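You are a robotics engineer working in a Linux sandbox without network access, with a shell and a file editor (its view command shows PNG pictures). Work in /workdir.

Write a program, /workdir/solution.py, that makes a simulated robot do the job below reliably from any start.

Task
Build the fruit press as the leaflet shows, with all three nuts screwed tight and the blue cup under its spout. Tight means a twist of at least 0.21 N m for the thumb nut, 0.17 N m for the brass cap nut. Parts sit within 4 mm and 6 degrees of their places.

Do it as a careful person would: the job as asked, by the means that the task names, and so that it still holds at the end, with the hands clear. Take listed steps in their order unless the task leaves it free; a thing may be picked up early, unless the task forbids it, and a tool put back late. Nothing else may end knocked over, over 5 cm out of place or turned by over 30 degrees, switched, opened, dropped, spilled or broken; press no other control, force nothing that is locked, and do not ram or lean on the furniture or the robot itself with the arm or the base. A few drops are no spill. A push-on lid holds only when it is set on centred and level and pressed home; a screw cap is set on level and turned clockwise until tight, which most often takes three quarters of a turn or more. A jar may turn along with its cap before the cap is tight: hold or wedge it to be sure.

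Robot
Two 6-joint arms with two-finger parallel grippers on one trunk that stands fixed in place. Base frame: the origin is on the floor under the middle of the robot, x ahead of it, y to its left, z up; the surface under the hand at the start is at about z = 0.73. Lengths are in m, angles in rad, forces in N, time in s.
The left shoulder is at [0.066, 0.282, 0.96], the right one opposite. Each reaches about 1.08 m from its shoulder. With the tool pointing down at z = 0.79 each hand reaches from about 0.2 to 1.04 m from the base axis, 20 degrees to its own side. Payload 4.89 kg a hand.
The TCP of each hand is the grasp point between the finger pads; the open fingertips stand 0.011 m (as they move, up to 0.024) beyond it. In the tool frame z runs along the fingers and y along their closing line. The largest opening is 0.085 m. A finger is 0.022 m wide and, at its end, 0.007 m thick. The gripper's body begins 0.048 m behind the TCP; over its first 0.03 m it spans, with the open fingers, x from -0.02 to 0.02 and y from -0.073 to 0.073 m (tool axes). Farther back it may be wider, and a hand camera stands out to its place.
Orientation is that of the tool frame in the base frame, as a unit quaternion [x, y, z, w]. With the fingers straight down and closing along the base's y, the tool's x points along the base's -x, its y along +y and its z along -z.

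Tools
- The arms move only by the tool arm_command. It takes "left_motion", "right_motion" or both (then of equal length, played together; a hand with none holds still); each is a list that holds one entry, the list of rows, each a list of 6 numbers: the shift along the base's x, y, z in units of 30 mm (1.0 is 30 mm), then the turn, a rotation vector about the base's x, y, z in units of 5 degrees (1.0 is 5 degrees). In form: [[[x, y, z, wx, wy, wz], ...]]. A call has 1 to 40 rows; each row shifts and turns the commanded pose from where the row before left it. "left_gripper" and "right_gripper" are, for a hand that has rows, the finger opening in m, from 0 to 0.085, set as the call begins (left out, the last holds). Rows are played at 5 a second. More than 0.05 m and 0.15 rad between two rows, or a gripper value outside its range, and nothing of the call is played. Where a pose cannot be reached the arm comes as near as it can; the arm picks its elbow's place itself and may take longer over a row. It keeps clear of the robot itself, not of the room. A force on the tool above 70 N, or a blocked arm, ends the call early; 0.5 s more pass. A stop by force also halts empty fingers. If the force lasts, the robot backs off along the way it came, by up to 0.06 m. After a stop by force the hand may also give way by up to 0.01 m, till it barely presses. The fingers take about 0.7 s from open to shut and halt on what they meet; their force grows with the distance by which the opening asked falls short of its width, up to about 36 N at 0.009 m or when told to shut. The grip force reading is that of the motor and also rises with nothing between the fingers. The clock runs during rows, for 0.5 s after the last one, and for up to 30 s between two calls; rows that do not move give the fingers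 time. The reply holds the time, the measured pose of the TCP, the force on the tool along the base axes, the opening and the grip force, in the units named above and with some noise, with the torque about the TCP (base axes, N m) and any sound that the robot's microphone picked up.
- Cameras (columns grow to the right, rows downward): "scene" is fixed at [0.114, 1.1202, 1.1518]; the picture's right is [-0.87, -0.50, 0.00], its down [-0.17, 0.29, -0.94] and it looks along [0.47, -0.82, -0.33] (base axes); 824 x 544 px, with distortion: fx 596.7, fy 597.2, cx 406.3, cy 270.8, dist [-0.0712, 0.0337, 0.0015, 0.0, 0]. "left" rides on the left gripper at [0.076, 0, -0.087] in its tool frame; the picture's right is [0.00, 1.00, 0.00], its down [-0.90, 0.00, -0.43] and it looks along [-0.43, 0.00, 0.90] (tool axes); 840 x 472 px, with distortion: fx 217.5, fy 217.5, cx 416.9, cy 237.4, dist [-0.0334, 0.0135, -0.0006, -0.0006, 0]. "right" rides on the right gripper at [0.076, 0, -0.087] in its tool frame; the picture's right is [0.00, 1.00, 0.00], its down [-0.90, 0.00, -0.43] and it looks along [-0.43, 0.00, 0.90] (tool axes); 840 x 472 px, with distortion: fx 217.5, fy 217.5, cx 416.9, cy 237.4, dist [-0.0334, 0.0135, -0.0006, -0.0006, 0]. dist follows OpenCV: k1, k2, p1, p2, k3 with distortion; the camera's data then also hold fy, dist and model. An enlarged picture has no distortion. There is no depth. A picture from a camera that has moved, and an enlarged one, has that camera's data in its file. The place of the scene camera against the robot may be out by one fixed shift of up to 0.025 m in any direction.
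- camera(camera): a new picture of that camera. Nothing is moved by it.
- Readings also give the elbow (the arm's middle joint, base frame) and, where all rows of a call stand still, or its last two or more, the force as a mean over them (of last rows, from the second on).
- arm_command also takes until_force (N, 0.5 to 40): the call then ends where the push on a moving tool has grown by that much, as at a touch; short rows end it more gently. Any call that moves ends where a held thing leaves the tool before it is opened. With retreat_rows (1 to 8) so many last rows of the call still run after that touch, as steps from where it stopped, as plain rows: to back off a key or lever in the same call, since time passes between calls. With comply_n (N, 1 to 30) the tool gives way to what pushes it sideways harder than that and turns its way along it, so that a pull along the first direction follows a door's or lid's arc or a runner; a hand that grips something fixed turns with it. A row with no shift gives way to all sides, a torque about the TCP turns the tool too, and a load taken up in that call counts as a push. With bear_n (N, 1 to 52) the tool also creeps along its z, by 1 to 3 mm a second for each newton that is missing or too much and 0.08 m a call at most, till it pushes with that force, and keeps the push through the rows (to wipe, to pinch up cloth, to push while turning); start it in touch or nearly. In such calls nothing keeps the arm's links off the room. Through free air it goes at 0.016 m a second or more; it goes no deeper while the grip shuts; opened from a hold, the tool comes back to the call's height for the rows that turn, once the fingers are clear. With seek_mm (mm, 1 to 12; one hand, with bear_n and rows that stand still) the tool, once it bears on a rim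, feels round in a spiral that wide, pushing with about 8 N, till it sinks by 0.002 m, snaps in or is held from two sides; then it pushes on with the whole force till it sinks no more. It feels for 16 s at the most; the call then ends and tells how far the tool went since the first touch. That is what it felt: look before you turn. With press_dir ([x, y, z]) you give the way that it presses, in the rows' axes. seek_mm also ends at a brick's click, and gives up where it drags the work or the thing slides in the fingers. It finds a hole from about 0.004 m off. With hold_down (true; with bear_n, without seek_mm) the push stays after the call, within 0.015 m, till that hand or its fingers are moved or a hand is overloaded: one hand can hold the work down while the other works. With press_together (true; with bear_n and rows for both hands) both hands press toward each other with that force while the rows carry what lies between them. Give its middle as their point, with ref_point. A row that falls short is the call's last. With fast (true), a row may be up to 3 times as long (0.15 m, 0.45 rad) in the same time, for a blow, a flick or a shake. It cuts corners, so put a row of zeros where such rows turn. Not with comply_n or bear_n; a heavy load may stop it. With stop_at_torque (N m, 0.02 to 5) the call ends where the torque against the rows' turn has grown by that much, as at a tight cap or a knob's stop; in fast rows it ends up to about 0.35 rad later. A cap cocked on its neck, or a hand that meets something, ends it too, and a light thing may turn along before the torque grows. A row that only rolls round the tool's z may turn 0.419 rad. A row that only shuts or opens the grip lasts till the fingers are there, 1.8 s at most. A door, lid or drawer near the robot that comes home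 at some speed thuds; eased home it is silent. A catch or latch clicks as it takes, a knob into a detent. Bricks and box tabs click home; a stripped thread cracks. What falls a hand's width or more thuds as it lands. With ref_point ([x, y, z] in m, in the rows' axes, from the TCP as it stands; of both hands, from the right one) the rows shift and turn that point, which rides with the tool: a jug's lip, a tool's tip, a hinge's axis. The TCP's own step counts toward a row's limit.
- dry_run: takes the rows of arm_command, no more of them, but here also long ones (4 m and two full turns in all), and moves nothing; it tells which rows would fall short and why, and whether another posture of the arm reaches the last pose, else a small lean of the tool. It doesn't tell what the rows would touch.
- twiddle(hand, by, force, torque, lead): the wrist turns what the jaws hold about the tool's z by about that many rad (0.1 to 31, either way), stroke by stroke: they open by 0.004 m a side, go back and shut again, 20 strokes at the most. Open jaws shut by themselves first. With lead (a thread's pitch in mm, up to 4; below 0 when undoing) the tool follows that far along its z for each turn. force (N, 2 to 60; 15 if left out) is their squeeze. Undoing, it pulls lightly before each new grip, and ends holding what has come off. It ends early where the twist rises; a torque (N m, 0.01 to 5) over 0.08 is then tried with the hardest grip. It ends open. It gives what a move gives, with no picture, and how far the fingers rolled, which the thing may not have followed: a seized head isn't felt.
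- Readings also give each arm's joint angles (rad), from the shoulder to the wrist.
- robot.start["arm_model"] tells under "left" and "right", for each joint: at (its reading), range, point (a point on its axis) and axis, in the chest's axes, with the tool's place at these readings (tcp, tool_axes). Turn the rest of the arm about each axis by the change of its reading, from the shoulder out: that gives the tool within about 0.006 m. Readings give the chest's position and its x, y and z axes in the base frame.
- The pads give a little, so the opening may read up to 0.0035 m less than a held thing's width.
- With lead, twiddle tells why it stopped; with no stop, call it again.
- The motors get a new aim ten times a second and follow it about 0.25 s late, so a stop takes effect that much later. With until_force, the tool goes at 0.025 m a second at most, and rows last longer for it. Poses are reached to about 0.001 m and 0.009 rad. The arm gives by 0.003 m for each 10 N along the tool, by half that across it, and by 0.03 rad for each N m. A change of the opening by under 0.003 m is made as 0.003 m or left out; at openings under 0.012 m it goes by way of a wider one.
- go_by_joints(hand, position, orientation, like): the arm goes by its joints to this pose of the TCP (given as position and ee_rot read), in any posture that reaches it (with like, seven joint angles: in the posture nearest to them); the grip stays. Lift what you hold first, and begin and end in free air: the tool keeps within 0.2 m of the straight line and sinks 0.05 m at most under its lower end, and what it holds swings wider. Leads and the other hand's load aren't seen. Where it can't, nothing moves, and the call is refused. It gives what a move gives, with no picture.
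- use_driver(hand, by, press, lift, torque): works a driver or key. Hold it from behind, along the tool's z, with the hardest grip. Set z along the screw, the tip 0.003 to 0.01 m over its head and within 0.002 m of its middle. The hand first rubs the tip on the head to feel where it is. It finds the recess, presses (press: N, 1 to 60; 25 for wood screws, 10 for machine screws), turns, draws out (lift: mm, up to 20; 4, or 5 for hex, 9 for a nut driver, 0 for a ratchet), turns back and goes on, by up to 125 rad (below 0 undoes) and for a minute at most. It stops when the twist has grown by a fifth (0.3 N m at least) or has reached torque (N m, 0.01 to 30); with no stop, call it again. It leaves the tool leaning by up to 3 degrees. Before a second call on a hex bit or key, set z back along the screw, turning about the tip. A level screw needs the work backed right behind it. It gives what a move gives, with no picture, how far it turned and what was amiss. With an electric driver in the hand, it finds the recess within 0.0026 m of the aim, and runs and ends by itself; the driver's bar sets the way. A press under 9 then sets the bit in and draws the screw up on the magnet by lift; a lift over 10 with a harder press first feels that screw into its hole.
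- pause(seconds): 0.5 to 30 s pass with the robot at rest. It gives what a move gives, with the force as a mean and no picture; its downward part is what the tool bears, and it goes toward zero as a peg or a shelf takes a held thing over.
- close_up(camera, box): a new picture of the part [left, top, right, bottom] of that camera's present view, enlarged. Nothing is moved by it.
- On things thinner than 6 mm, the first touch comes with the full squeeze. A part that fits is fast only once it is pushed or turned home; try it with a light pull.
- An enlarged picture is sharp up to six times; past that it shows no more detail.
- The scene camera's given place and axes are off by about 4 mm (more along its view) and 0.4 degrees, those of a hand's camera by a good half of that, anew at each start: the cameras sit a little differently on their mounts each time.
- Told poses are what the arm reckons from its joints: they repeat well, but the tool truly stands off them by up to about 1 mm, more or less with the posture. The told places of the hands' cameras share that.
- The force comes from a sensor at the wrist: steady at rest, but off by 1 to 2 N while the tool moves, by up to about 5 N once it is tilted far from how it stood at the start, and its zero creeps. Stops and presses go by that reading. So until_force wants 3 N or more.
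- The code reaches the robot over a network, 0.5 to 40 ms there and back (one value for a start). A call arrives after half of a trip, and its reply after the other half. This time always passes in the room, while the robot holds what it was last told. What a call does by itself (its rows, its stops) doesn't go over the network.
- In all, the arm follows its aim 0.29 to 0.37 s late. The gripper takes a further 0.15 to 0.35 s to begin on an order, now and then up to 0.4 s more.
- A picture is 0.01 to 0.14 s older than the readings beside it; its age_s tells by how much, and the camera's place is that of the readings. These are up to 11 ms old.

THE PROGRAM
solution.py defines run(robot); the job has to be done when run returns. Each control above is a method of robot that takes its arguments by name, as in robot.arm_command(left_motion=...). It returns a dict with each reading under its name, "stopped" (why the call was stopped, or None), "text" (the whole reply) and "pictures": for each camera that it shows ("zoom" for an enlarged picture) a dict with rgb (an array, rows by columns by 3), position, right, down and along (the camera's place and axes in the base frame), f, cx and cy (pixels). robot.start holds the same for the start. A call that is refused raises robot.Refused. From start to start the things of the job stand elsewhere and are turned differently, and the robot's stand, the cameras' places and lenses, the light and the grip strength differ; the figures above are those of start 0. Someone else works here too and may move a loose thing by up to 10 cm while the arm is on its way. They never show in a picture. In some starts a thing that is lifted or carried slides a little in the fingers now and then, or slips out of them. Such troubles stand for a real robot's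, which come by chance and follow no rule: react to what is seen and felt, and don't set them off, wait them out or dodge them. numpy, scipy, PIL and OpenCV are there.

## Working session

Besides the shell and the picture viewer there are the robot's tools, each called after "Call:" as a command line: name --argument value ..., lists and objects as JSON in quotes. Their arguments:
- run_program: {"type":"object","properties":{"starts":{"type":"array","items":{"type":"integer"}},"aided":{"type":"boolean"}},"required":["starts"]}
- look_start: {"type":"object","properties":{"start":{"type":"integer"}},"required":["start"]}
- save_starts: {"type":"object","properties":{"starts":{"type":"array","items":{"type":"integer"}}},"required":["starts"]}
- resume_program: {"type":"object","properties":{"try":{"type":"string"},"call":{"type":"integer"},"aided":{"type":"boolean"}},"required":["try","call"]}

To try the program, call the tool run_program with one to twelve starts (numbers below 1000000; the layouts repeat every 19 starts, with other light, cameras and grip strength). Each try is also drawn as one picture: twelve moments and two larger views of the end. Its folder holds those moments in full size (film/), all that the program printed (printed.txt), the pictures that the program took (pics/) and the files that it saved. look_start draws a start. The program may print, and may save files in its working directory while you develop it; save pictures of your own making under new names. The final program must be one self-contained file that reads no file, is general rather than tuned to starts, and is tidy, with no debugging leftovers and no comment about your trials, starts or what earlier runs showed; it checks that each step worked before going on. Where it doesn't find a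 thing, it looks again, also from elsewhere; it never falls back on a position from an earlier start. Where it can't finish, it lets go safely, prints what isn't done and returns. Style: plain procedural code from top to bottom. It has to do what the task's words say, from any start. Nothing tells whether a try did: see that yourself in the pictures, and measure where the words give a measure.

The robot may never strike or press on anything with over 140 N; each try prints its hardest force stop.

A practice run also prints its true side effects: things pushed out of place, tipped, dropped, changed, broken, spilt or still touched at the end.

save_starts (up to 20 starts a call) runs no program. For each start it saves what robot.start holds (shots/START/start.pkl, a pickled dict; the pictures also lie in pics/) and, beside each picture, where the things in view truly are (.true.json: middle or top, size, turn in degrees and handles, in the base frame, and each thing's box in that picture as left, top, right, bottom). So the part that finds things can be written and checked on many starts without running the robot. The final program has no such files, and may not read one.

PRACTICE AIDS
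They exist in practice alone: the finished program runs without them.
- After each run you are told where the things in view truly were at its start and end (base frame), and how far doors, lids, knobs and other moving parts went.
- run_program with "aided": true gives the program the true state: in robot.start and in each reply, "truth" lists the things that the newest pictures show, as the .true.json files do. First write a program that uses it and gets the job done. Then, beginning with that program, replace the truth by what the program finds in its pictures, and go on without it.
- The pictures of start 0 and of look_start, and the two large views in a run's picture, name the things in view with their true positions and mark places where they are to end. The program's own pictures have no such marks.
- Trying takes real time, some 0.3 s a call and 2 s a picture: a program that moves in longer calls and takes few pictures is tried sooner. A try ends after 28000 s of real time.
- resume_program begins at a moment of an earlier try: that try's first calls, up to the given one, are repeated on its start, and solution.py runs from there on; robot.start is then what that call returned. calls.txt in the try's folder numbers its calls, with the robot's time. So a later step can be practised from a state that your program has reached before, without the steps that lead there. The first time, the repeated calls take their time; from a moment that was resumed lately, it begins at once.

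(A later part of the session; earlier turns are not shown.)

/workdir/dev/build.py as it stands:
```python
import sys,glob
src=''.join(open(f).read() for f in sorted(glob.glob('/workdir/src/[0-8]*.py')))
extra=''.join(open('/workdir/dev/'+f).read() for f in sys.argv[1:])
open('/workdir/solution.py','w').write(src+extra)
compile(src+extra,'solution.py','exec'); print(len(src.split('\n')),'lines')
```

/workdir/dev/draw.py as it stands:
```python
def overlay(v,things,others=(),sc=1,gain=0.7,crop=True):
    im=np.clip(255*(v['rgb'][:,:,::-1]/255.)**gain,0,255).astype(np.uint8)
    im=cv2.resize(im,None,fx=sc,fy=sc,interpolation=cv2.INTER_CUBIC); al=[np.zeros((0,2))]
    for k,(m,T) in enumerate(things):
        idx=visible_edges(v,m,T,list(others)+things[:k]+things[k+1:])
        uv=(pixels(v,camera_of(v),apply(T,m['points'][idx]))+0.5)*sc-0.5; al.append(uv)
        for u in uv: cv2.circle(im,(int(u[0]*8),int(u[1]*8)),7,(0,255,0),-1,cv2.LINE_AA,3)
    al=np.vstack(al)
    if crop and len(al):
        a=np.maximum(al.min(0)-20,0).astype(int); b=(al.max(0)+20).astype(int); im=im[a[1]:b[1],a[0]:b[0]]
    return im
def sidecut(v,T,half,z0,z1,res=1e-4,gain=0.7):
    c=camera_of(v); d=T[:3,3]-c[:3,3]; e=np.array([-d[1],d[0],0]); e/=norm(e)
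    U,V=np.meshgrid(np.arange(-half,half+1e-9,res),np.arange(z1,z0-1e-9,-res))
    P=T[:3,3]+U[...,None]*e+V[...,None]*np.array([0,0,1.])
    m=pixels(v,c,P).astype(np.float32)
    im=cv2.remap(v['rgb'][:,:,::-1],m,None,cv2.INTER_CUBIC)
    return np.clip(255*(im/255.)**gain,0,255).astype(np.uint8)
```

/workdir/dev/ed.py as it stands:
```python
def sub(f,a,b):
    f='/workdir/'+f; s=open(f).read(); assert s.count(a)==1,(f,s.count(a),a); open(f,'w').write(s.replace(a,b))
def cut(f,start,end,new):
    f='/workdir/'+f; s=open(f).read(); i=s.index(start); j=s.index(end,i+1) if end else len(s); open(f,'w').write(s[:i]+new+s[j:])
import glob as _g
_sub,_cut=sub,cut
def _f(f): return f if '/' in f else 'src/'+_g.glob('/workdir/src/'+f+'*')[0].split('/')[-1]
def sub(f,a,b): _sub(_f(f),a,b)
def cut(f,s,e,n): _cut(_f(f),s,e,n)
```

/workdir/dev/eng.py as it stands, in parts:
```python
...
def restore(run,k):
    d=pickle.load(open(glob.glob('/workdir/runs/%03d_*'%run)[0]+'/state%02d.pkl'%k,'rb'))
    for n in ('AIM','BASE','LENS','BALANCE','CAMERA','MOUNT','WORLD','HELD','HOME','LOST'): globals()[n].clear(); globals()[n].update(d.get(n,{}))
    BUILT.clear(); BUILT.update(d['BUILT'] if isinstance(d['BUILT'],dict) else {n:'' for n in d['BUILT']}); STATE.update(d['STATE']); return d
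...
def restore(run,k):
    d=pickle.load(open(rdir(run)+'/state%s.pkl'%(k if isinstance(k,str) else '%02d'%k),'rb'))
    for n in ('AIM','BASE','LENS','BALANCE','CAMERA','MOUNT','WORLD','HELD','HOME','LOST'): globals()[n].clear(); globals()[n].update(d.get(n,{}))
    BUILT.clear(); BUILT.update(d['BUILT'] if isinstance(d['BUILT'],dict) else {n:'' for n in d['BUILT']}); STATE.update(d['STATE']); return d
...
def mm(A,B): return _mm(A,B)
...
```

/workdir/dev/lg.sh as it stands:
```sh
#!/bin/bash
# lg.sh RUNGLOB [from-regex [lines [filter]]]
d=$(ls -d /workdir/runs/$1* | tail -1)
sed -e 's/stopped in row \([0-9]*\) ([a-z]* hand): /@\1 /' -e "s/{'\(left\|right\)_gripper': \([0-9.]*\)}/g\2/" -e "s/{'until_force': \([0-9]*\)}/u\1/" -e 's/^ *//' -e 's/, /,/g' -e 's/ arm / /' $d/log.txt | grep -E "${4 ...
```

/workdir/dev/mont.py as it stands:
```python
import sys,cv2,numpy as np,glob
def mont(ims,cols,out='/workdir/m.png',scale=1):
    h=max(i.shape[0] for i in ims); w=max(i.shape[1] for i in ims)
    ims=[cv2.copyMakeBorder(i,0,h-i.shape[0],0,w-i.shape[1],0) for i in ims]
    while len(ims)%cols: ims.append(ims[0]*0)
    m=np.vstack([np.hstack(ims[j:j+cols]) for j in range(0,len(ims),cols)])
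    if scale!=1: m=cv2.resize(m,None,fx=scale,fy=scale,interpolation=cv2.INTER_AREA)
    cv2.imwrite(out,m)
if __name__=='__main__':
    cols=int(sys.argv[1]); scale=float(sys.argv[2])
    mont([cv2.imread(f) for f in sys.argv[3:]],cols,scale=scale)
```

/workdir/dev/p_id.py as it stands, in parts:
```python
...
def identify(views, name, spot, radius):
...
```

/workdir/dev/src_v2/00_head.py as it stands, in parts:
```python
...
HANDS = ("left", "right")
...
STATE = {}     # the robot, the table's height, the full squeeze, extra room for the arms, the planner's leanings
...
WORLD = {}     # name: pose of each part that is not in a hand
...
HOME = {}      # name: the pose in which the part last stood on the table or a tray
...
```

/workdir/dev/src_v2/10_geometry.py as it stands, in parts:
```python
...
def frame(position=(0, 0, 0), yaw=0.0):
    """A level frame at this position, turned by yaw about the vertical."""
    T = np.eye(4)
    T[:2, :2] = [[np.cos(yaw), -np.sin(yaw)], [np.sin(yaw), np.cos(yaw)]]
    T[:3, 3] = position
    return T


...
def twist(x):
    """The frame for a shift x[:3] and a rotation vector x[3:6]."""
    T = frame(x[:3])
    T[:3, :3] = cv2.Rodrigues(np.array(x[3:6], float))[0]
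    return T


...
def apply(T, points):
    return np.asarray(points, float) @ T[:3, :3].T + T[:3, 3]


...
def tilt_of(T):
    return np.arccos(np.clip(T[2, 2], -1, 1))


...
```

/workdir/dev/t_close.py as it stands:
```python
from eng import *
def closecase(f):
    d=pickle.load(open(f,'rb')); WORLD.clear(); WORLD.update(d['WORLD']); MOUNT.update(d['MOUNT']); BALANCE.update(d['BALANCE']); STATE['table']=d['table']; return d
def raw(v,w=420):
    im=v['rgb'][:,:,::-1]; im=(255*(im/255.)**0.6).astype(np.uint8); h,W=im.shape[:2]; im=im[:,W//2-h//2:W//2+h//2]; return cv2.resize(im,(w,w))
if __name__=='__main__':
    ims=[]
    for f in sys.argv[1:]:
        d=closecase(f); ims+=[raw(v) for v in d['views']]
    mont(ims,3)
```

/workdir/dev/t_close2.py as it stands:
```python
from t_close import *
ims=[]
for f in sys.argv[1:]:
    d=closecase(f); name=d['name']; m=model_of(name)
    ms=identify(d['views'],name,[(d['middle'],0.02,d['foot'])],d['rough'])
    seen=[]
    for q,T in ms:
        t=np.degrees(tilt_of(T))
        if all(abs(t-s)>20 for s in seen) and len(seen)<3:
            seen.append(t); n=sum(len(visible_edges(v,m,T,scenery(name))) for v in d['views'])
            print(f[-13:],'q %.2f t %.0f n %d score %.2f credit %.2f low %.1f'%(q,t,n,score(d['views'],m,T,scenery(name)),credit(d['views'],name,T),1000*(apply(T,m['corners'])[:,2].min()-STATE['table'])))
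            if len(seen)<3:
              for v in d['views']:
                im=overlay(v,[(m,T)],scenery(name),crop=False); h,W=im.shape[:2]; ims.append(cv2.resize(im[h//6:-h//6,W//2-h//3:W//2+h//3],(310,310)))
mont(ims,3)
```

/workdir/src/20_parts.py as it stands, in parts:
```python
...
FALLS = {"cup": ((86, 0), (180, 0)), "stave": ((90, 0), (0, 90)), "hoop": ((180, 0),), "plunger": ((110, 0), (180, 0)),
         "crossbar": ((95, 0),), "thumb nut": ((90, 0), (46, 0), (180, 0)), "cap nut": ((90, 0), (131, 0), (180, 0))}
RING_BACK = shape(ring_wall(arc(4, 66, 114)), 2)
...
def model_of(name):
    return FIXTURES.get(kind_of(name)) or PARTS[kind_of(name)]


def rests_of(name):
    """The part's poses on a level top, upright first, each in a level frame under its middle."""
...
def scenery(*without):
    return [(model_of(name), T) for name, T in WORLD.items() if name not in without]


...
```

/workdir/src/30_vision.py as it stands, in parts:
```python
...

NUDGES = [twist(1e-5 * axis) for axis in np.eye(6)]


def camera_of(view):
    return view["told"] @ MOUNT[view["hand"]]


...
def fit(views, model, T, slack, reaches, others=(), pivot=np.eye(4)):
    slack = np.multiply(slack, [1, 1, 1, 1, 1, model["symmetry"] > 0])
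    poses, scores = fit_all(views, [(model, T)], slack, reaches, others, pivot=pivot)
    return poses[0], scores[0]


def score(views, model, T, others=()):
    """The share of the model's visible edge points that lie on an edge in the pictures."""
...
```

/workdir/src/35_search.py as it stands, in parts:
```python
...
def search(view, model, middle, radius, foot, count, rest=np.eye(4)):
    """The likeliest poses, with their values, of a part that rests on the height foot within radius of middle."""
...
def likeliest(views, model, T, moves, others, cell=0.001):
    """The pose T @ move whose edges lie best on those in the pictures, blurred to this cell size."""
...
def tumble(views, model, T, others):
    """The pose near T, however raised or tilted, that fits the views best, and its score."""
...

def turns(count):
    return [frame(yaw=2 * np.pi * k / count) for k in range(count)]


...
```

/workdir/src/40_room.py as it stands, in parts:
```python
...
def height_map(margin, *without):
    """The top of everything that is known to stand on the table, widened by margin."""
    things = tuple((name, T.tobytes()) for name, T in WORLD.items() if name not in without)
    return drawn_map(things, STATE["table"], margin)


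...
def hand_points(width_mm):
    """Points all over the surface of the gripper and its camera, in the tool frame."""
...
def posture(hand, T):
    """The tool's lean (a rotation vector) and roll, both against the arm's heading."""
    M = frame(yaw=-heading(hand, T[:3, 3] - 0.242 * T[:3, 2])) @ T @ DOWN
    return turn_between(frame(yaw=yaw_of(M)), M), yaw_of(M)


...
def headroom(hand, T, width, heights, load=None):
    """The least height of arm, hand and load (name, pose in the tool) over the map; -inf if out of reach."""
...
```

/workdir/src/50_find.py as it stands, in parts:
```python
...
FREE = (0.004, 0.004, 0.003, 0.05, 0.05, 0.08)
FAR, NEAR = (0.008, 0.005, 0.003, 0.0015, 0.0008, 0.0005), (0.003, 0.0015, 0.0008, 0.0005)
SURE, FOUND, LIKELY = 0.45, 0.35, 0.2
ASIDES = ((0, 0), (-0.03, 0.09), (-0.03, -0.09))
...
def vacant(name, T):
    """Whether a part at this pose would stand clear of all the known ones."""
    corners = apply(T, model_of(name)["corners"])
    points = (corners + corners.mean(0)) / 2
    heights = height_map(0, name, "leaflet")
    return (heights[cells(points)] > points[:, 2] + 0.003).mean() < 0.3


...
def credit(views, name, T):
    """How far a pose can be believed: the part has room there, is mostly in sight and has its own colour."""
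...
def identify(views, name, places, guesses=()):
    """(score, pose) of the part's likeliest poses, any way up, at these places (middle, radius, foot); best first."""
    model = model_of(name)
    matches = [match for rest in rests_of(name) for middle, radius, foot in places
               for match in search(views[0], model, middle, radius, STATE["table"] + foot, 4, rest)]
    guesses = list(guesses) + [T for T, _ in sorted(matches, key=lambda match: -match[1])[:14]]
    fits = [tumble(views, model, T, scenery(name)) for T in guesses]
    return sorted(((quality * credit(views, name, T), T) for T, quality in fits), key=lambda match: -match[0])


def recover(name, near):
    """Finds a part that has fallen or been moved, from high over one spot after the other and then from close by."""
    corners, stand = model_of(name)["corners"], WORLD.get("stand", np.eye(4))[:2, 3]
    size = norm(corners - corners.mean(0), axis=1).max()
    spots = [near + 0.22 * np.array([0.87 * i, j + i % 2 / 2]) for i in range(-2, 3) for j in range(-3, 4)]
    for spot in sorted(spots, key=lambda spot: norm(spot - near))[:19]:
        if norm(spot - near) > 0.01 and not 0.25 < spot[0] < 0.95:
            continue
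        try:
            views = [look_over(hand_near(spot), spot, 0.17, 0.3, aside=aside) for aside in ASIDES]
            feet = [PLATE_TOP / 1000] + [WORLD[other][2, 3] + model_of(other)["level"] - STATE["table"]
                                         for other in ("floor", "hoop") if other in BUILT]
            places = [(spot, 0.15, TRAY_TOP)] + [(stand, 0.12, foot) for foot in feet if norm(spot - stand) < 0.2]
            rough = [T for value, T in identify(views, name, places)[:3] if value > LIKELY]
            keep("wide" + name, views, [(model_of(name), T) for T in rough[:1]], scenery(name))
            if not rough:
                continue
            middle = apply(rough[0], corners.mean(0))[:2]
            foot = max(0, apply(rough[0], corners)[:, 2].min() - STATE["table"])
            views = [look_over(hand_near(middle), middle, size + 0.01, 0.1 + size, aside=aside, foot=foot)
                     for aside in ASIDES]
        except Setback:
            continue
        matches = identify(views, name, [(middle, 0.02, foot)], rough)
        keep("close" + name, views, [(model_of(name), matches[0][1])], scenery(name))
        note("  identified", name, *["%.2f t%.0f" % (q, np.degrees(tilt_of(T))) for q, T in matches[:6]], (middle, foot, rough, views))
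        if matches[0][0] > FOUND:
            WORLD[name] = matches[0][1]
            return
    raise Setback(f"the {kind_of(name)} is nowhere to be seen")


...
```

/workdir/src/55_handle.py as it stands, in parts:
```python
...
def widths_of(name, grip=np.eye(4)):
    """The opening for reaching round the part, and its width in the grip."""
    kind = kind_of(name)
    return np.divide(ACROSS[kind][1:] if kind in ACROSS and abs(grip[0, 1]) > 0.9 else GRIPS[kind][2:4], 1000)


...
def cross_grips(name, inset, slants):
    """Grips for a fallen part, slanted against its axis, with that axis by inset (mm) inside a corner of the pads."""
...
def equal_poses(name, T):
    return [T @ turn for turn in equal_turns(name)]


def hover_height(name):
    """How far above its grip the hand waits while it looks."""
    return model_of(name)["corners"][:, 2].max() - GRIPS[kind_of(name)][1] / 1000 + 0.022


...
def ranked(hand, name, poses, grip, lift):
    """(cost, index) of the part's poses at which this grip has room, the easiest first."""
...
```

```bash
cd /workdir/dev; cat > /tmp/a.py <<'E'
import sys; sys.path.insert(0,'/workdir/dev')
from t_close import *
d=closecase(glob.glob('/workdir/runs/039*/close0511.pkl')[0]); name=d['name']; m=model_of(name)
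print([np.degrees(tilt_of(T)).round() for T in d['rough']], d['foot'])
for q,T in identify(d['views'],name,[(d['middle'],0.02,d['foot'])],d['rough']):
    print('q %.2f t %.0f score %.2f credit %.2f low %.1f'%(q,np.degrees(tilt_of(T)),score(d['views'],m,T,scenery(name)),credit(d['views'],name,T),1000*(apply(T,m['corners'])[:,2].min()-STATE['table'])), vacant(name,T))
E
python /tmp/a.py; grep -n "^def tumble" -A16 ../src/35_search.py | head -3; cat p_id.py t_id.py | head -80
```

```text
[np.float64(21.0), np.float64(29.0)] 0.00026992463551955836
q 0.21 t 136 score 0.21 credit 1.00 low 6.9 True
q 0.21 t 14 score 0.21 credit 1.00 low -2.6 True
q 0.21 t 9 score 0.21 credit 1.00 low -0.8 True
q 0.19 t 162 score 0.19 credit 1.00 low 6.2 True
q 0.15 t 167 score 0.15 credit 1.00 low 3.8 True
q 0.13 t 24 score 0.13 credit 1.00 low 25.3 True
q 0.08 t 67 score 0.10 credit 0.78 low 26.5 True
q 0.00 t 10 score 0.22 credit 0.00 low -3.6 True
q 0.00 t 9 score 0.23 credit 0.00 low -5.8 True
q 0.00 t 11 score 0.22 credit 0.00 low -6.1 True
q 0.00 t 48 score 0.21 credit 0.00 low -16.5 False
q 0.00 t 10 score 0.23 credit 0.00 low -6.5 True
q 0.00 t 97 score 0.12 credit 0.00 low -12.5 True
q 0.00 t 11 score 0.24 credit 0.00 low -6.5 True
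111:def tumble(views, model, T, others):
112-    """The pose near T, however raised or tilted, that fits the views best, and its score."""
113-    middle = frame(model["points"].mean(0))
JITTER = np.random.default_rng(0).normal(size=(6, 500, 6)) * (np.arange(500) > 0)[:, None]
def tumble(views, model, T, others):
    middle = frame(model["points"].mean(0))
    size = norm(model["corners"] - middle[:3, 3], axis=1).max()
    lead = camera_of(views[0])[:3, 3] - (T @ middle)[:3, 3]
    tilts = np.arange(-3, 4) * 0.13
    moves = [inv(T) @ frame(lead / norm(lead) * up) @ T @ middle @ twist((0, 0, 0, *(T[:3, :3].T @ (a, b, 0)))) @ inv(middle)
             for up in np.arange(-0.008, 0.05, 0.004) for a in tilts for b in tilts]
    spread = np.r_[[0.004] * 3, np.multiply(min(0.005 / size, 0.25), (1, 1, model["symmetry"] > 0))]
    scales = (2, 2, 1.4, 1, 0.7, 0.4) if size > 0.08 else (1, 0.7, 0.4)
    T = likeliest(views, model, T, moves, (), 0.0025 * scales[0])
    for scale, jitter in zip(scales, JITTER):
        moves = [middle @ twist(x * spread * scale) @ inv(middle) for x in jitter]
        T = likeliest(views, model, T, moves, others, 0.0025 * scale)
    return fit(views, model, T, (0.004, 0.004, 0.004, 0.1, 0.1, 0.1), (0.003, 0.0015, 0.0008), others, middle)

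def plausibility(views, name, T):
    model, others = model_of(name), scenery(name)
    if apply(T, model["corners"])[:, 2].min() < STATE["table"] - 0.003 or not vacant(name, T): return 0.0
    colours, whole = [[0]], 0
    for view in views:
        index = visible_edges(view, model, T, others)
        inward = model["points"][index] - 0.0012 * (model["n1"] + model["n2"])[index]
        uv = pixels(view, camera_of(view), apply(T, inward)).round().astype(int)
        column, row = np.clip(uv, 0, np.subtract(view["rgb"].shape[1::-1], 1)).T
        colours.append(coloured(view["rgb"] * BALANCE[view["hand"]], model["colour"])[row, column])
        eye = apply(inv(T), camera_of(view)[:3, 3])
        whole += (facing_edges(model, eye) & ~hidden(model["points"] + 1e-4 * (model["n1"] + model["n2"]), eye, model["bodies"])).sum()
    colours = np.concatenate(colours)
    return min(1, colours.mean() / 0.6) * min(1, len(colours) / whole / 0.7)

def identify(views, name, spot, radius):
    model, others = model_of(name), scenery(name)
    places = [(spot, radius, TRAY_TOP)]
    if norm(spot - WORLD["stand"][:2, 3]) < 0.2:
        places += [(WORLD["stand"][:2, 3], 0.12, 0.07)]
    guesses = [(value, T) for rest in rests_of(name) for middle, reach, foot in places
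               for T, value in search(views[0], model, middle, reach, STATE["table"] + foot, 4, rest)]
    out = []
    for value, T in sorted(guesses, key=lambda g: -g[0])[:14]:
        T, quality = tumble(views, model, T, others)
        out.append((quality * plausibility(views, name, T), T))
    return sorted(out, key=lambda r: -r[0])
from t_drop import *
exec(open('/workdir/dev/p_id.py').read())
idx=[int(a) for a in sys.argv[2:]] or range(len(FILES))
if sys.argv[1] in '01' and len(sys.argv)==2: idx=idx[int(sys.argv[1])::2]
for i in idx:
    d=case(i); views=[dict(v,fields={}) for v in d['views']]; t0=time.time(); name=d['name']
    res=identify(views,name,d['spot'],0.15)
    s='%d %s %.0fs '%(i,name,time.time()-t0)
    for q,T in res[:3]: s+=' | %.2f %s t%.0f'%(q,((apply(T,model_of(name)['corners'].mean(0))-np.r_[d['spot'],STATE['table']])*1000).round().astype(int),np.degrees(tilt_of(T)))
    print(s,flush=True)
    pickle.dump(res,open('/tmp/id%d.pkl'%i,'wb'))
```

```bash
cd /workdir/dev; python - <<'E'
from ed import *
sub('50_find','''def recover(name, near):''','''def poses_about(name, T):
    """The part's resting poses, turned every way, with its middle where the pose T has it."""
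    middle = model_of(name)["corners"].mean(0)
    poses = [turn @ rest for rest in rests_of(name) for turn in turns(12 if abs(rest[2, 2]) < 0.99 else 1)]
    return [frame(apply(T, middle) - apply(pose, middle)) @ pose for pose in poses]


def recover(name, near):''')
sub('50_find','[(middle, 0.02, foot)], rough)','[(middle, 0.02, foot)], rough + poses_about(name, rough[0]))')
sub('dev/t_close2.py',"d['rough'])","d['rough']+poses_about(name,d['rough'][0]))")
sub('20_parts','((90, 0), (46, 0), (180, 0))','((90, 0), (43, 0), (180, 0))')
E
time python t_close2.py ../runs/039*/close*.pkl; python build.py hooks.py x_steps.py
```

```text
close0420.pkl q 0.59 t 179 n 356 score 0.59 credit 1.00 low 4.4
close0420.pkl q 0.41 t 1 n 240 score 0.41 credit 1.00 low 0.8
close0420.pkl q 0.00 t 28 n 192 score 0.21 credit 0.00 low -8.7
close0479.pkl q 0.56 t 47 n 290 score 0.56 credit 1.00 low 4.7
close0479.pkl q 0.27 t 15 n 282 score 0.27 credit 1.00 low 6.6
close0479.pkl q 0.24 t 79 n 305 score 0.24 credit 1.00 low 44.5
close0499.pkl q 0.16 t 60 n 250 score 0.17 credit 0.98 low 159.2
close0499.pkl q 0.15 t 90 n 317 score 0.31 credit 0.48 low 218.6
close0499.pkl q 0.14 t 26 n 282 score 0.18 credit 0.76 low 187.5
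close0511.pkl q 0.31 t 40 n 289 score 0.31 credit 1.00 low 2.2
close0511.pkl q 0.29 t 120 n 421 score 0.29 credit 1.00 low 1.7
close0511.pkl q 0.22 t 96 n 308 score 0.22 credit 1.00 low 24.5
close0540.pkl q 0.49 t 1 n 285 score 0.49 credit 1.00 low 4.8
close0540.pkl q 0.23 t 128 n 422 score 0.23 credit 1.00 low 2.6
close0540.pkl q 0.21 t 168 n 426 score 0.21 credit 1.00 low 7.4
1698 lines
real	1m21.007s
user	1m18.531s
sys	0m2.676s
```

```bash
cd /workdir/dev; python - <<'E'
from ed import *
cut('50_find','    fits = [tumble(views, model, T, scenery(name)) for T in guesses]','def poses_about','''    results = []
    for _ in range(3):
        fits = [tumble(views, model, T, scenery(name)) for T in guesses]
        results += [(quality * credit(views, name, T), T) for T, quality in fits]
        results.sort(key=lambda result: -result[0])
        guesses = [T for _, T in results[:3]]
    return results


''')
E
time python t_close2.py ../runs/039*/close*.pkl; python build.py hooks.py x_steps.py
```

```text
close0420.pkl q 0.59 t 179 n 356 score 0.59 credit 1.00 low 4.4
close0420.pkl q 0.41 t 1 n 240 score 0.41 credit 1.00 low 0.8
close0420.pkl q 0.00 t 28 n 192 score 0.21 credit 0.00 low -8.7
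close0479.pkl q 0.56 t 47 n 290 score 0.56 credit 1.00 low 4.7
close0479.pkl q 0.27 t 15 n 282 score 0.27 credit 1.00 low 6.6
close0479.pkl q 0.24 t 79 n 305 score 0.24 credit 1.00 low 44.5
close0499.pkl q 0.17 t 60 n 251 score 0.17 credit 0.97 low 159.1
close0499.pkl q 0.15 t 90 n 318 score 0.31 credit 0.49 low 218.5
close0499.pkl q 0.14 t 26 n 282 score 0.18 credit 0.76 low 187.5
close0511.pkl q 0.31 t 40 n 289 score 0.31 credit 1.00 low 2.2
close0511.pkl q 0.29 t 120 n 421 score 0.29 credit 1.00 low 1.7
close0511.pkl q 0.22 t 96 n 308 score 0.22 credit 1.00 low 24.5
close0540.pkl q 0.49 t 1 n 285 score 0.49 credit 1.00 low 4.8
close0540.pkl q 0.23 t 128 n 422 score 0.23 credit 1.00 low 2.6
close0540.pkl q 0.21 t 168 n 426 score 0.21 credit 1.00 low 7.4
1703 lines
real	1m30.724s
user	1m27.938s
sys	0m3.004s
```

```bash
cd /workdir/dev; python t_close2.py ../runs/039*/close0511.pkl >/dev/null
```

```text
(no output)
```

View /workdir/m.png

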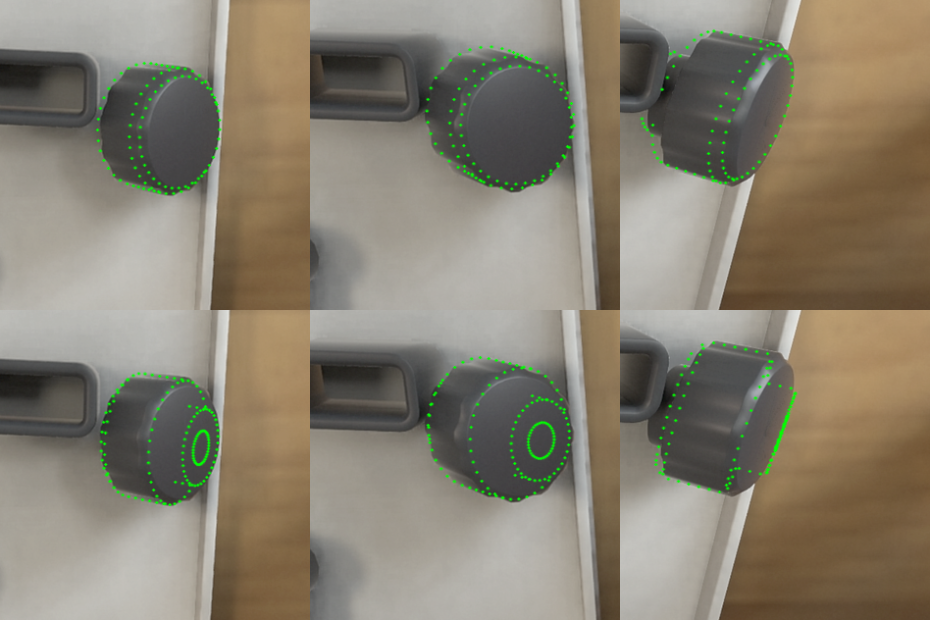

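```bash
cd /workdir/dev; python - <<'E'
from ed import *
cut('35_search','def tumble(views','def turns(count)','''def jolts(model, scale, count):
    """No move, then a scatter of small ones about the part's middle."""
    middle = frame(model["points"].mean(0))
    size = norm(model["corners"] - middle[:3, 3], axis=1).max()
    spread = np.r_[[0.004] * 3, np.multiply(min(0.005 / size, 0.25), (1, 1, model["symmetry"] > 0))]
    steps = np.random.default_rng(round(100 * scale)).normal(0, scale * spread, (count, 6))
    return [np.eye(4)] + [middle @ twist(x) @ inv(middle) for x in steps]


def polish(views, model, T, others, scales):
    """The best fit, with its score, that is reached from T by jolts of these sizes."""
    middle, slack = frame(model["points"].mean(0)), (0.004, 0.004, 0.004, 0.1, 0.1, 0.1)
    for scale in scales:
        T, quality = max((fit(views, model, T @ jolt, slack, NEAR[:3], others, middle)
                          for jolt in jolts(model, scale, 8 * (scale > 0))), key=lambda result: result[1])
    return T, quality


def tumble(views, model, T, others):
    """The pose near T, however raised or tilted, that fits the views best, and its score."""
    middle = frame(model["points"].mean(0))
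    ray = camera_of(views[0])[:3, 3] - (T @ middle)[:3, 3]
    tilts = [middle @ twist((0, 0, 0, *T[:3, :3].T @ (a, b, 0))) @ inv(middle)
             for a in np.arange(-3, 4) * 0.13 for b in np.arange(-3, 4) * 0.13]
    lifts = [inv(T) @ frame(ray / norm(ray) * lift) @ T for lift in np.arange(-0.008, 0.05, 0.004)]
    scales = (2.2, 1.8, 1.4, 1, 0.7, 0.4) if np.ptp(model["corners"], axis=0).max() > 0.14 else (1, 0.7, 0.4)
    T = likeliest(views, model, T, [lift @ tilt for lift in lifts for tilt in tilts], (), 0.0025 * scales[0])
    for scale in scales:
        T = likeliest(views, model, T, jolts(model, scale, 500), others, 0.0025 * scale)
    return polish(views, model, T, others, [0])


''')
cut('50_find','    results = []\n','def poses_about','''    fits = [tumble(views, model, T, scenery(name)) for T in guesses]
    leaders = []
    for T, _ in sorted(fits, key=lambda result: -result[1] * credit(views, name, result[0])):
        if len(leaders) < 3 and all(norm((T - other)[:3, 2:] * (1, 60)) > 0.5 for other in leaders):
            leaders.append(T)
    fits = [polish(views, model, T, scenery(name), (0.7, 0.6, 0.4)) for T in leaders]
    return sorted(((quality * credit(views, name, T), T) for T, quality in fits), key=lambda match: -match[0])


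''')
sub('50_find','identify(views, name, places)[:3] if','identify(views, name, places) if')
sub('50_find','''FAR, NEAR = (0.008, 0.005, 0.003, 0.0015, 0.0008, 0.0005), (0.003, 0.0015, 0.0008, 0.0005)\n''','')
sub('30_vision','NUDGES = [twist(1e-5 * axis) for axis in np.eye(6)]\n','NUDGES = [twist(1e-5 * axis) for axis in np.eye(6)]\nFAR, NEAR = (0.008, 0.005, 0.003, 0.0015, 0.0008, 0.0005), (0.003, 0.0015, 0.0008, 0.0005)\n')
E
time python t_close2.py ../runs/039*/close*.pkl; python build.py hooks.py x_steps.py; sed -i '/^exec(open/d' t_id.py; sed -i 's/res=identify(views,name,d\[.spot.\],0.15)/st=WORLD["stand"][:2,3]; res=identify(views,name,[(d["spot"],0.15,TRAY_TOP)]+[(st,0.12,0.07)]*int(norm(d["spot"]-st)<0.2))/' t_id.py; cat t_id.py
```

```text
close0420.pkl q 0.59 t 179 n 356 score 0.59 credit 1.00 low 4.4
close0420.pkl q 0.42 t 1 n 239 score 0.42 credit 1.00 low 0.7
close0479.pkl q 0.56 t 47 n 290 score 0.56 credit 1.00 low 4.6
close0479.pkl q 0.30 t 97 n 269 score 0.30 credit 1.00 low 1.3
close0499.pkl q 0.26 t 62 n 255 score 0.26 credit 1.00 low 170.0
close0511.pkl q 0.31 t 41 n 278 score 0.31 credit 1.00 low 3.9
close0511.pkl q 0.29 t 120 n 419 score 0.29 credit 1.00 low 1.6
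close0540.pkl q 0.49 t 1 n 285 score 0.49 credit 1.00 low 4.8
close0540.pkl q 0.28 t 101 n 408 score 0.28 credit 1.00 low 3.4
close0540.pkl q 0.24 t 180 n 405 score 0.24 credit 1.00 low 8.9
1718 lines
from t_drop import *
idx=[int(a) for a in sys.argv[2:]] or range(len(FILES))
if sys.argv[1] in '01' and len(sys.argv)==2: idx=idx[int(sys.argv[1])::2]
for i in idx:
    d=case(i); views=[dict(v,fields={}) for v in d['views']]; t0=time.time(); name=d['name']
    st=WORLD["stand"][:2,3]; res=identify(views,name,[(d["spot"],0.15,TRAY_TOP)]+[(st,0.12,0.07)]*int(norm(d["spot"]-st)<0.2))
    s='%d %s %.0fs '%(i,name,time.time()-t0)
    for q,T in res[:3]: s+=' | %.2f %s t%.0f'%(q,((apply(T,model_of(name)['corners'].mean(0))-np.r_[d['spot'],STATE['table']])*1000).round().astype(int),np.degrees(tilt_of(T)))
    print(s,flush=True)
    pickle.dump(res,open('/tmp/id%d.pkl'%i,'wb'))
real	2m9.833s
user	2m6.885s
sys	0m2.868s
```

```bash
cd /workdir/dev; cat > /tmp/a.py <<'E'
import sys; sys.path.insert(0,'/workdir/dev')
from t_close import *
d=closecase(glob.glob('/workdir/runs/039*/close0479.pkl')[0]); name=d['name']; m=model_of(name)
q,T=identify(d['views'],name,[(d['middle'],0.02,d['foot'])],d['rough']+poses_about(name,d['rough'][0]))[0]
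print(q,d['views'][0]['hand'])
d=closecase(glob.glob('/workdir/runs/039*/close0511.pkl')[0]); print(d['views'][0]['hand'],score(d['views'],m,T,scenery(name)))
T2,q=polish(d['views'],m,T,scenery(name),[0]); print(q,mm(T,T2),credit(d['views'],name,T2),vacant(name,T2))
q,T3=identify(d['views'],name,[(d['middle'],0.02,d['foot'])],d['rough']+poses_about(name,d['rough'][0]))[0]
print(q,mm(T2,T3),T2[:3,2],T3[:3,2], apply(T2,(0,0,0.012))-apply(T3,(0,0,0.012)))
for s in (0.3,0.5,0.8,1.1):
    print(s,[round(fit(d['views'],m,T3@j,(0.004,0.004,0.004,0.1,0.1,0.1),NEAR[:3],scenery(name),frame(m['points'].mean(0)))[1],2) for j in jolts(m,s,14)])
E
python /tmp/a.py | sed 's/np.float64//g'
```

```text
0.5558432682627029 left
left 0.4935471092762199
0.5439565126759968 [0.4 0.0 -0.4 | 0.1 -0.3 0.3] 1 True
0.30951068648740665 [2.1 17.5 -0.9 | 3.5 7.8 172.0] [0.0526823  0.72213366 0.68974455] [-0.11638351 -0.64498364  0.75528206] [-0.0001095  -0.00104816  0.00013892]
0.3 [(0.31), (0.31), (0.31), (0.31), (0.29), (0.31), (0.29), (0.29), (0.31), (0.31), (0.3), (0.31), (0.29), (0.3), (0.3)]
0.5 [(0.31), (0.27), (0.29), (0.18), (0.28), (0.28), (0.3), (0.29), (0.1), (0.29), (0.22), (0.31), (0.29), (0.29), (0.26)]
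0.8 [(0.31), (0.28), (0.29), (0.29), (0.2), (0.13), (0.31), (0.3), (0.29), (0.28), (0.18), (0.1), (0.29), (0.2), (0.29)]
1.1 [(0.31), (0.26), (0.3), (0.2), (0.17), (0.23), (0.13), (0.08), (0.31), (0.28), (0.07), (0.18), (0.09), (0.04), (0.26)]
```

```bash
cd /workdir/dev; python - <<'E'
from ed import *
cut('50_find','def identify(views','def recover(name','''def poses_about(name, T):
    """The part's resting poses, turned every way, with its middle where the pose T has it."""
    middle = model_of(name)["points"].mean(0)
    poses = [turn @ rest for rest in rests_of(name) for turn in turns(18 if abs(rest[2, 2]) < 0.99 else 1)]
    return [frame(apply(T, middle) - apply(pose, middle)) @ pose for pose in poses]


def leaders(views, name, fits):
    """(value, pose) of the best three fits that differ, best first."""
    best = []
    for value, T in sorted(((quality * credit(views, name, T), T) for T, quality in fits), key=lambda m: -m[0]):
        if len(best) < 3 and all(norm((T - other)[:3, 2:] * (1, 60)) > 0.5 for _, other in best):
            best.append((value, T))
    return best


def identify(views, name, places, guesses=()):
    """The leading poses of a part that lies any way up at one of these places (middle, radius, foot)."""
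    model, others = model_of(name), scenery(name)
    matches = [match for rest in rests_of(name) for middle, radius, foot in places
               for match in search(views[0], model, middle, radius, STATE["table"] + foot, 4, rest)]
    guesses = list(guesses) + [T for T, _ in sorted(matches, key=lambda match: -match[1])[:14]]
    fits = [tumble(views, model, T, others) for T in guesses]
    fits += [polish(views, model, pose, others, [0]) for _, T in leaders(views, name, fits)[:2]
             for pose in poses_about(name, T)]
    fits = [polish(views, model, T, others, (0.7, 0.4)) for _, T in leaders(views, name, fits)]
    return leaders(views, name, fits)


''')
sub('50_find','rough + poses_about(name, rough[0]))','rough)')
sub('dev/t_close2.py',"+poses_about(name,d['rough'][0])","")
E
time python t_close2.py ../runs/039*/close*.pkl; python build.py hooks.py x_steps.py; (python t_id.py 0 > /tmp/id_a.txt 2>&1 &  python t_id.py 1 > /tmp/id_b.txt 2>&1 &) ; sleep 1
```

```text
close0420.pkl q 0.59 t 179 n 356 score 0.59 credit 1.00 low 4.4
close0420.pkl q 0.41 t 2 n 239 score 0.41 credit 1.00 low 0.7
close0420.pkl q 0.30 t 50 n 278 score 0.30 credit 1.00 low -2.3
close0479.pkl q 0.56 t 47 n 289 score 0.56 credit 1.00 low 4.5
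close0499.pkl q 0.24 t 62 n 268 score 0.24 credit 1.00 low 169.4
close0499.pkl q 0.19 t 99 n 339 score 0.21 credit 0.90 low 185.7
close0511.pkl q 0.54 t 46 n 289 score 0.54 credit 1.00 low 4.2
close0540.pkl q 0.49 t 1 n 285 score 0.49 credit 1.00 low 4.8
1725 lines
real	2m32.481s
user	2m26.132s
sys	0m6.535s
```

Call:
resume_program --try "037_start58" --call 269

```text
start 58: the program ran to its end; ended at 1003 s after 131 calls; force stops 0; side effects: none; picture: runs/040_start58/film.png
truly, at the start (base frame, m): fruit press stand middle [0.671, 0.154, 0.846], turned -92.0 degrees; tasting cup middle [0.515, 0.35, 0.762], turned -90.0 degrees; juice pan middle [0.712, 0.533, 0.746], turned -90.0 degrees; basket floor middle [0.542, 0.553, 0.745], turned -90.0 degrees; wooden stave middle [0.521, -0.053, 0.779], turned -94.0 degrees; wooden stave middle [0.518, -0.109, 0.779], turned -94.0 degrees; wooden stave middle [0.514, -0.165, 0.779], turned -94.0 degrees; wooden stave middle [0.51, -0.221, 0.779], turned -94.0 degrees; wooden stave middle [0.507, -0.277, 0.779], turned -94.0 degrees; wooden stave middle [0.591, -0.058, 0.779], turned -94.0 degrees; wooden stave middle [0.588, -0.113, 0.779], turned -94.0 degrees; wooden stave middle [0.584, -0.169, 0.779], turned -94.0 degrees; wooden stave middle [0.58, -0.225, 0.779], turned -94.0 degrees; wooden stave middle [0.577, -0.281, 0.779], turned -94.0 degrees; basket hoop middle [0.615, 0.377, 0.745], turned -90.0 degrees; press plunger middle [0.757, 0.37, 0.78], turned -90.0 degrees
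truly, at the end (base frame, m): fruit press stand middle [0.671, 0.154, 0.846], turned -92.0 degrees; tasting cup middle [0.546, 0.159, 0.757], turned -107.0 degrees; juice pan middle [0.651, 0.155, 0.811], turned -92.0 degrees; basket floor middle [0.673, 0.154, 0.814], turned 159.0 degrees; wooden stave middle [0.722, 0.151, 0.853], turned -93.0 degrees; wooden stave middle [0.712, 0.123, 0.853], turned 51.0 degrees; wooden stave middle [0.686, 0.106, 0.853], turned 15.0 degrees; wooden stave middle [0.66, 0.202, 0.853], turned 16.0 degrees; wooden stave middle [0.561, 0.042, 0.734], turned 32.0 degrees; wooden stave middle [0.714, 0.181, 0.853], turned -57.0 degrees; wooden stave middle [0.691, 0.2, 0.853], turned -21.0 degrees; wooden stave middle [0.655, 0.107, 0.853], turned -21.0 degrees; wooden stave middle [0.634, 0.185, 0.853], turned 51.0 degrees; wooden stave middle [0.631, 0.126, 0.853], turned -57.0 degrees; basket hoop middle [0.615, 0.377, 0.745], turned -90.0 degrees; press plunger middle [0.757, 0.37, 0.78], turned -90.0 degrees
Setback: the stave is not where it should be.
Setback: there is no room to take up the fallen stave.
Setback: there is no room to take up the fallen stave.
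Setback: there is no room to take up the fallen stave.
Setback: there is no room to take up the fallen stave.
Setback: there is no room to take up the fallen stave.
Setback: there is no room to take up the fallen stave.
Setback: there is no room to take up the fallen stave.
Setback: there is no room to take up the fallen stave.
GIVEUP 12
```

```bash
cd /workdir/dev; W=200 ./lg.sh 040 . 50 '^[^#]' | grep -vE "^(hold|support|down|levelled|at grip|misfit)"; ls ../runs/040*/*.pkl | xargs -n1 basename | tr '\n' ' '; ls ../runs/040*/ov | grep -E "wide|close" | tr '\n' ' '; cat /tmp/id_a.txt /tmp/id_b.txt | sort -n | cut -c1-130
```

```text
STEP 10 after call 269 real 391
identified stave 5 0.31 t3 0.16 t94 0.16 t86
identified stave 5 0.38 t22 0.13 t36 0.13 t38
found again stave 5 [ 458.71 -162.8   741.07] 22.45
== stave 5 left call 296 rolls -0.64 1.06
measured stave 5 [1.9 -1.1 -3.4 | -1.4 -1.0 -0.4] 0.19 z 7.66
SETBACK the stave is not where it should be call 302
identified stave 5 0.30 t77 0.30 t104 0.28 t103
identified stave 5 0.30 t90 0.30 t90 0.22 t23
identified stave 5 0.41 t90 0.17 t23 0.00 t90
found again stave 5 [538.89  80.03 733.91] 89.99
== stave 1 left call 341 rolls -0.91 1.06
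measured stave 1 [0.7 -0.8 1.1 | 0.1 -0.1 -0.3] 0.82 z 6.06
measured stave 1 [-0.9 1.1 1.5 | 0.1 -0.1 0.1] 0.84 z 80.54
STEP 11 after call 362 real 981
== stave 0 left call 362 rolls -0.86 -0.73
measured stave 0 [0.3 -0.9 0.8 | 0.1 0.0 -0.1] 0.65 z 5.78
measured stave 0 [-0.7 -0.6 0.7 | 0.2 -0.1 -0.0] 0.79 z 79.66
STEP 12 after call 382 real 1011
spot [ 0.62 -0.12] 0.0
SETBACK there is no room to take up the fallen stave call 385
spot [ 0.62 -0.12] 0.0
SETBACK there is no room to take up the fallen stave call 387
spot [ 0.62 -0.12] 0.0
SETBACK there is no room to take up the fallen stave call 389
spot [ 0.62 -0.12] 0.0
SETBACK there is no room to take up the fallen stave call 391
spot [ 0.62 -0.12] 0.0
SETBACK there is no room to take up the fallen stave call 393
spot [ 0.62 -0.12] 0.0
SETBACK there is no room to take up the fallen stave call 395
spot [ 0.62 -0.12] 0.0
SETBACK there is no room to take up the fallen stave call 397
spot [ 0.62 -0.12] 0.0
SETBACK there is no room to take up the fallen stave call 399
GIVEUP 12 stave
close0282.pkl close0296.pkl close0315.pkl close0327.pkl close0341.pkl state10.pkl state11.pkl state12.pkl stateS302.pkl stateS385.pkl stateS387.pkl stateS389.pkl stateS391.pkl stateS393.pkl stateS395.pkl stateS397.pkl stateS399.pkl 0276_widestave5_0.jpg 0276_widestave5_1.jpg 0276_widestave5_2.jpg 0282_closestave5_0.jpg 0282_closestave5_1.jpg 0282_closestave5_2.jpg 0290_widestave5_0.jpg 0290_widestave5_1.jpg 0290_widestave5_2.jpg 0296_closestave5_0.jpg 0296_closestave5_1.jpg 0296_closestave5_2.jpg 0309_widestave5_0.jpg 0309_widestave5_1.jpg 0309_widestave5_2.jpg 0315_closestave5_0.jpg 0315_closestave5_1.jpg 0315_closestave5_2.jpg 0321_widestave5_0.jpg 0321_widestave5_1.jpg 0321_widestave5_2.jpg 0327_closestave5_0.jpg 0327_closestave5_1.jpg 0327_closestave5_2.jpg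 0335_widestave5_0.jpg 0335_widestave5_1.jpg 0335_widestave5_2.jpg 0341_closestave5_0.jpg 0341_closestave5_1.jpg 0341_closestave5_2.jpg 0 stave 5 36s  | 0.82 [ 41 -24  13] t92 | 0.81 [ 41 -24  13] t88 | 0.29 [ -55 -114   93] t12
1 pan 25s  | 0.54 [-2 -2 35] t0 | 0.32 [ 0 -2 24] t9 | 0.00 [ 67 129  16] t14
2 thumb nut 0 30s  | 0.61 [40 -7 18] t177 | 0.54 [41 -8  9] t8 | 0.53 [40 -5 12] t22
3 plunger 25s  | 0.65 [  8 -64  63] t12 | 0.29 [  6 -50  41] t121 | 0.28 [ 13 -49  25] t113
4 stave 2 21s  | 0.85 [ 6 65 12] t89 | 0.85 [ 6 65 12] t91
5 stave 0 25s  | 0.91 [-39 -49  10] t90 | 0.91 [-39 -49  10] t90 | 0.84 [21 55 12] t91
6 cap nut 25s  | 0.59 [ 6 -2 16] t104 | 0.59 [-2 -1 17] t93
7 stave 0 32s  | 0.79 [67 -7 16] t90 | 0.74 [68 -6 13] t91 | 0.00 [-148  -17   -5] t89
8 thumb nut 0 31s  | 0.58 [ 3 -1 13] t10 | 0.43 [ 4 -6 18] t70
9 crossbar 38s  | 0.41 [-38  -2  42] t7 | 0.00 [-49  20  12] t98 | 0.00 [-39 150  55] t96
10 cup 2s 
11 plunger 23s  | 0.61 [ -8 -13  63] t4 | 0.27 [ -9 -10  62] t110 | 0.20 [-11 -12  38] t116
12 stave 9 27s  | 0.33 [12 12 81] t104 | 0.32 [ 16  18 106] t19 | 0.31 [17 15 75] t83
13 floor 6s  | 0.55 [ 1 20 36] t4
14 stave 5 26s  | 0.13 [ 47 -47  53] t17 | 0.05 [ 45 -43  49] t105 | 0.00 [ 56 -63  22] t89
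15 stave 9 34s  | 0.30 [-35 272  62] t90 | 0.21 [-23 260  83] t51 | 0.18 [  1 258  91] t96
16 stave 2 34s  | 0.15 [ -8 -53  30] t83 | 0.09 [-52 -34  70] t96 | 0.09 [-52 -31  68] t80
17 plunger 29s  | 0.66 [ 31 137  30] t112 | 0.17 [ -45 -201  138] t8 | 0.17 [ -22 -210  110] t18
18 pan 21s  | 0.53 [ 6 -2 23] t6 | 0.00 [ -48 -124   11] t7 | 0.00 [ -51 -130   19] t14
19 stave 0 22s  | 0.94 [-77  58   9] t90 | 0.94 [-77  58   9] t90 | 0.88 [ 37 -30   9] t90
20 cap nut 21s  | 0.56 [-49 -15   9] t6 | 0.48 [-45 -17  12] t93 | 0.00 [-50 -11  10] t104
21 floor 16s  | 0.47 [-13 -34  40] t31
22 stave 9 29s  | 0.71 [-24 -72  16] t89 | 0.70 [-24 -72  17] t92 | 0.59 [ -9 -73  14] t94
23 stave 0 27s  | 0.71 [-52  39   9] t90 | 0.70 [-52  39   9] t90 | 0.67 [-27  33  18] t97
24 stave 5 27s  | 0.86 [14 60 82] t97 | 0.86 [14 60 82] t83 | 0.00 [-31 -34   3] t90
25 cap nut 25s  | 0.62 [-59 -27  16] t86 | 0.60 [-64 -29  17] t94 | 0.54 [-61 -27  10] t90
26 handwheel 13s  | 0.69 [-3 17 86] t11 | 0.19 [-62 162  80] t24 | 0.15 [-59 151  88] t19
27 stave 0 22s  | 0.76 [ 22 -76  10] t90 | 0.74 [ 22 -76   9] t90 | 0.10 [ 14 -81  25] t100
28 handwheel 13s  | 0.61 [-47 -63  17] t4 | 0.14 [-84 111  79] t4 | 0.00 [-79 138  83] t48
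29 plunger 27s  | 0.62 [ -3 -10  62] t10 | 0.27 [-10  -4  25] t111 | 0.00 [-9 -4 22] t112
30 cup 18s  | 0.72 [-33  36  30] t87 | 0.27 [-35  42  43] t177 | 0.26 [-53  33  38] t48
31 thumb nut 0 26s  | 0.57 [ 0  0 12] t6 | 0.48 [-6  0 19] t88
32 stave 9 28s  | 0.09 [-11  -9  31] t83 | 0.08 [-10 -10  15] t91 | 0.04 [-82 -59  27] t66
33 crossbar 55s  | 0.32 [ 5  1 33] t4 | 0.29 [ 12 100  84] t13 | 0.21 [ 17 100  96] t96
34 floor 9s  | 0.53 [-12 -38  32] t14
35 pan 29s  | 0.58 [-12 -49  28] t14 | 0.00 [-14   3  32] t21
36 crossbar 56s  | 0.59 [ 37 -51  26] t83 | 0.53 [  6 -47  22] t102 | 0.45 [ 20 -48  37] t8
37 thumb nut 0 43s  | 0.70 [-41  67  84] t88 | 0.47 [-36  71  87] t93 | 0.42 [-40  77  80] t88
38 thumb nut 1 36s  | 0.69 [-68  98  84] t88 | 0.47 [-63 101  87] t93 | 0.34 [-62 106  79] t38
39 stave 9 25s  | 0.84 [134 -59  13] t94 | 0.84 [134 -59  13] t86 | 0.23 [ 90  10 124] t8
40 plunger 37s  | 0.61 [ -5 -13 126] t0 | 0.26 [-11 -13  85] t108 | 0.19 [  7 -15 127] t21
41 floor 7s  | 0.53 [27 56 34] t17
42 stave 5 22s  | 0.88 [  4 -59  17] t90 | 0.87 [76 35 13] t95 | 0.87 [  5 -59  17] t90
43 crossbar 56s  | 0.43 [-35   5  22] t92 | 0.41 [-20   1  34] t8 | 0.05 [-40  14  31] t94
44 floor 18s  | 0.55 [-2 -1 27] t12
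45 cap nut 34s  | 0.72 [-155   31   11] t92 | 0.00 [-154   31   10] t95 | 0.00 [-153   34   10] t99
46 stave 9 39s  | 0.88 [-19 -35  14] t86 | 0.87 [-19 -35  14] t95
47 handwheel 14s  | 0.67 [-23 -57  11] t4 | 0.00 [-64 161  64] t17 | 0.00 [-61 155  80] t58
48 stave 5 44s  | 0.82 [  0 -58  14] t83 | 0.82 [  0 -58  14] t97 | 0.75 [-10  14  15] t90
49 stave 2 31s  | 0.80 [-22 -34  23] t109 | 0.79 [ -31 -117   20] t105 | 0.79 [ -31 -117   20] t75
50 thumb nut 0 22s  | 0.59 [ 25 -20  16] t177 | 0.55 [ 32 -20  16] t107 | 0.00 [ 28 -20   5] t12
51 pan 32s  | 0.45 [19 -3 23] t6 | 0.00 [22 -6  9] t8 | 0.00 [-88 -73 -37] t51
52 hoop 15s  | 0.18 [ 9 81 74] t143 | 0.13 [ 1 91 60] t18 | 0.13 [10 83 72] t9
53 cap nut 24s  | 0.58 [-6  3 15] t105 | 0.56 [-4  1 11] t3 | 0.00 [ 1  0 10] t99
54 thumb nut 1 42s  | 0.57 [-4  7 13] t4 | 0.51 [ 3  7 22] t101 | 0.47 [ 3  4 20] t96
55 stave 5 25s  | 0.69 [  3 -62  17] t90 | 0.68 [  3 -62  17] t90 | 0.00 [89 26  2] t90
56 floor 6s  | 0.46 [ 10 -18  19] t3
57 crossbar 31s  | 0.33 [-11 -26  53] t29 | 0.32 [-14 -30  69] t20 | 0.24 [-26 -23  50] t96
58 stave 0 22s  | 0.82 [-7 28 17] t90 | 0.81 [-7 28 17] t89 | 0.70 [  3 143  18] t91
```

```bash
cd /workdir/dev; D=$(ls -d ../runs/040*); python mont.py 3 0.5 $D/ov/0276_wide*_[012].jpg $D/ov/0296_close*_[012].jpg $D/ov/0315_close*_[012].jpg $D/ov/0341_close*_[012].jpg
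cat > /tmp/a.py <<'E'
import sys; sys.path.insert(0,'/workdir/dev')
from eng import *
restore('040','S385'); name='stave 5'; T=WORLD[name]; print(T.round(3),STATE['table'])
goals=equal_poses(name,HOME[name])
slants=(tilt_of(T)+tilt_of(goals[0]))/2+np.array([0,-0.17,0.17,-0.4,0.4])
for inset in (3.5,2):
  for hand in HANDS:
    for k,grip in enumerate(cross_grips(name,inset,slants)):
        wide,narrow=widths_of(name,grip)
        for pose in equal_poses(name,T):
            G=pose@grip; bottom=apply(pose,model_of(name)['corners'])[:,2].min()
            low=apply(G,hand_points(round(narrow*1000)))[:,2].min()-bottom
            if G[2,2]<-0.45 and low>0.0007:
                print(inset,hand,k,'tilt %.0f low %.1f'%(180-np.degrees(tilt_of(G)),low*1000),'roll %.2f'%posture(hand,G)[1],'room %.1f'%(1000*headroom(hand,G,wide,height_map(0.002,name))),len(ranked(hand,name,[pose],grip,hover_height(name))),len(ranked(hand,name,goals,grip,0.045)))
E
python /tmp/a.py
```

```text
[[ 0.85  -0.061  0.524  0.539]
 [ 0.522 -0.037 -0.852  0.08 ]
 [ 0.071  0.997  0.     0.734]
 [ 0.     0.     0.     1.   ]] 0.7299870621035953
2 left 0 tilt 45 low 1.2 roll 2.74 room -inf 0 1
2 left 1 tilt 45 low 1.2 roll -0.40 room -65.9 0 1
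2 left 5 tilt 55 low 1.2 roll -0.38 room -66.0 0 1
2 left 8 tilt 35 low 1.2 roll 2.72 room -inf 0 1
2 left 9 tilt 35 low 1.2 roll -0.42 room -65.8 0 1
2 left 16 tilt 22 low 1.4 roll 2.68 room -63.8 0 0
2 left 17 tilt 22 low 1.4 roll -0.46 room -63.8 0 0
2 right 0 tilt 45 low 1.2 roll 1.93 room -65.9 0 1
2 right 1 tilt 45 low 1.2 roll -1.21 room -65.9 0 1
2 right 5 tilt 55 low 1.2 roll -1.16 room -66.0 0 1
2 right 8 tilt 35 low 1.2 roll 1.87 room -65.8 0 1
2 right 9 tilt 35 low 1.2 roll -1.27 room -65.8 0 1
2 right 16 tilt 22 low 1.4 roll 1.78 room -63.8 0 0
2 right 17 tilt 22 low 1.4 roll -1.36 room -63.8 0 0
```

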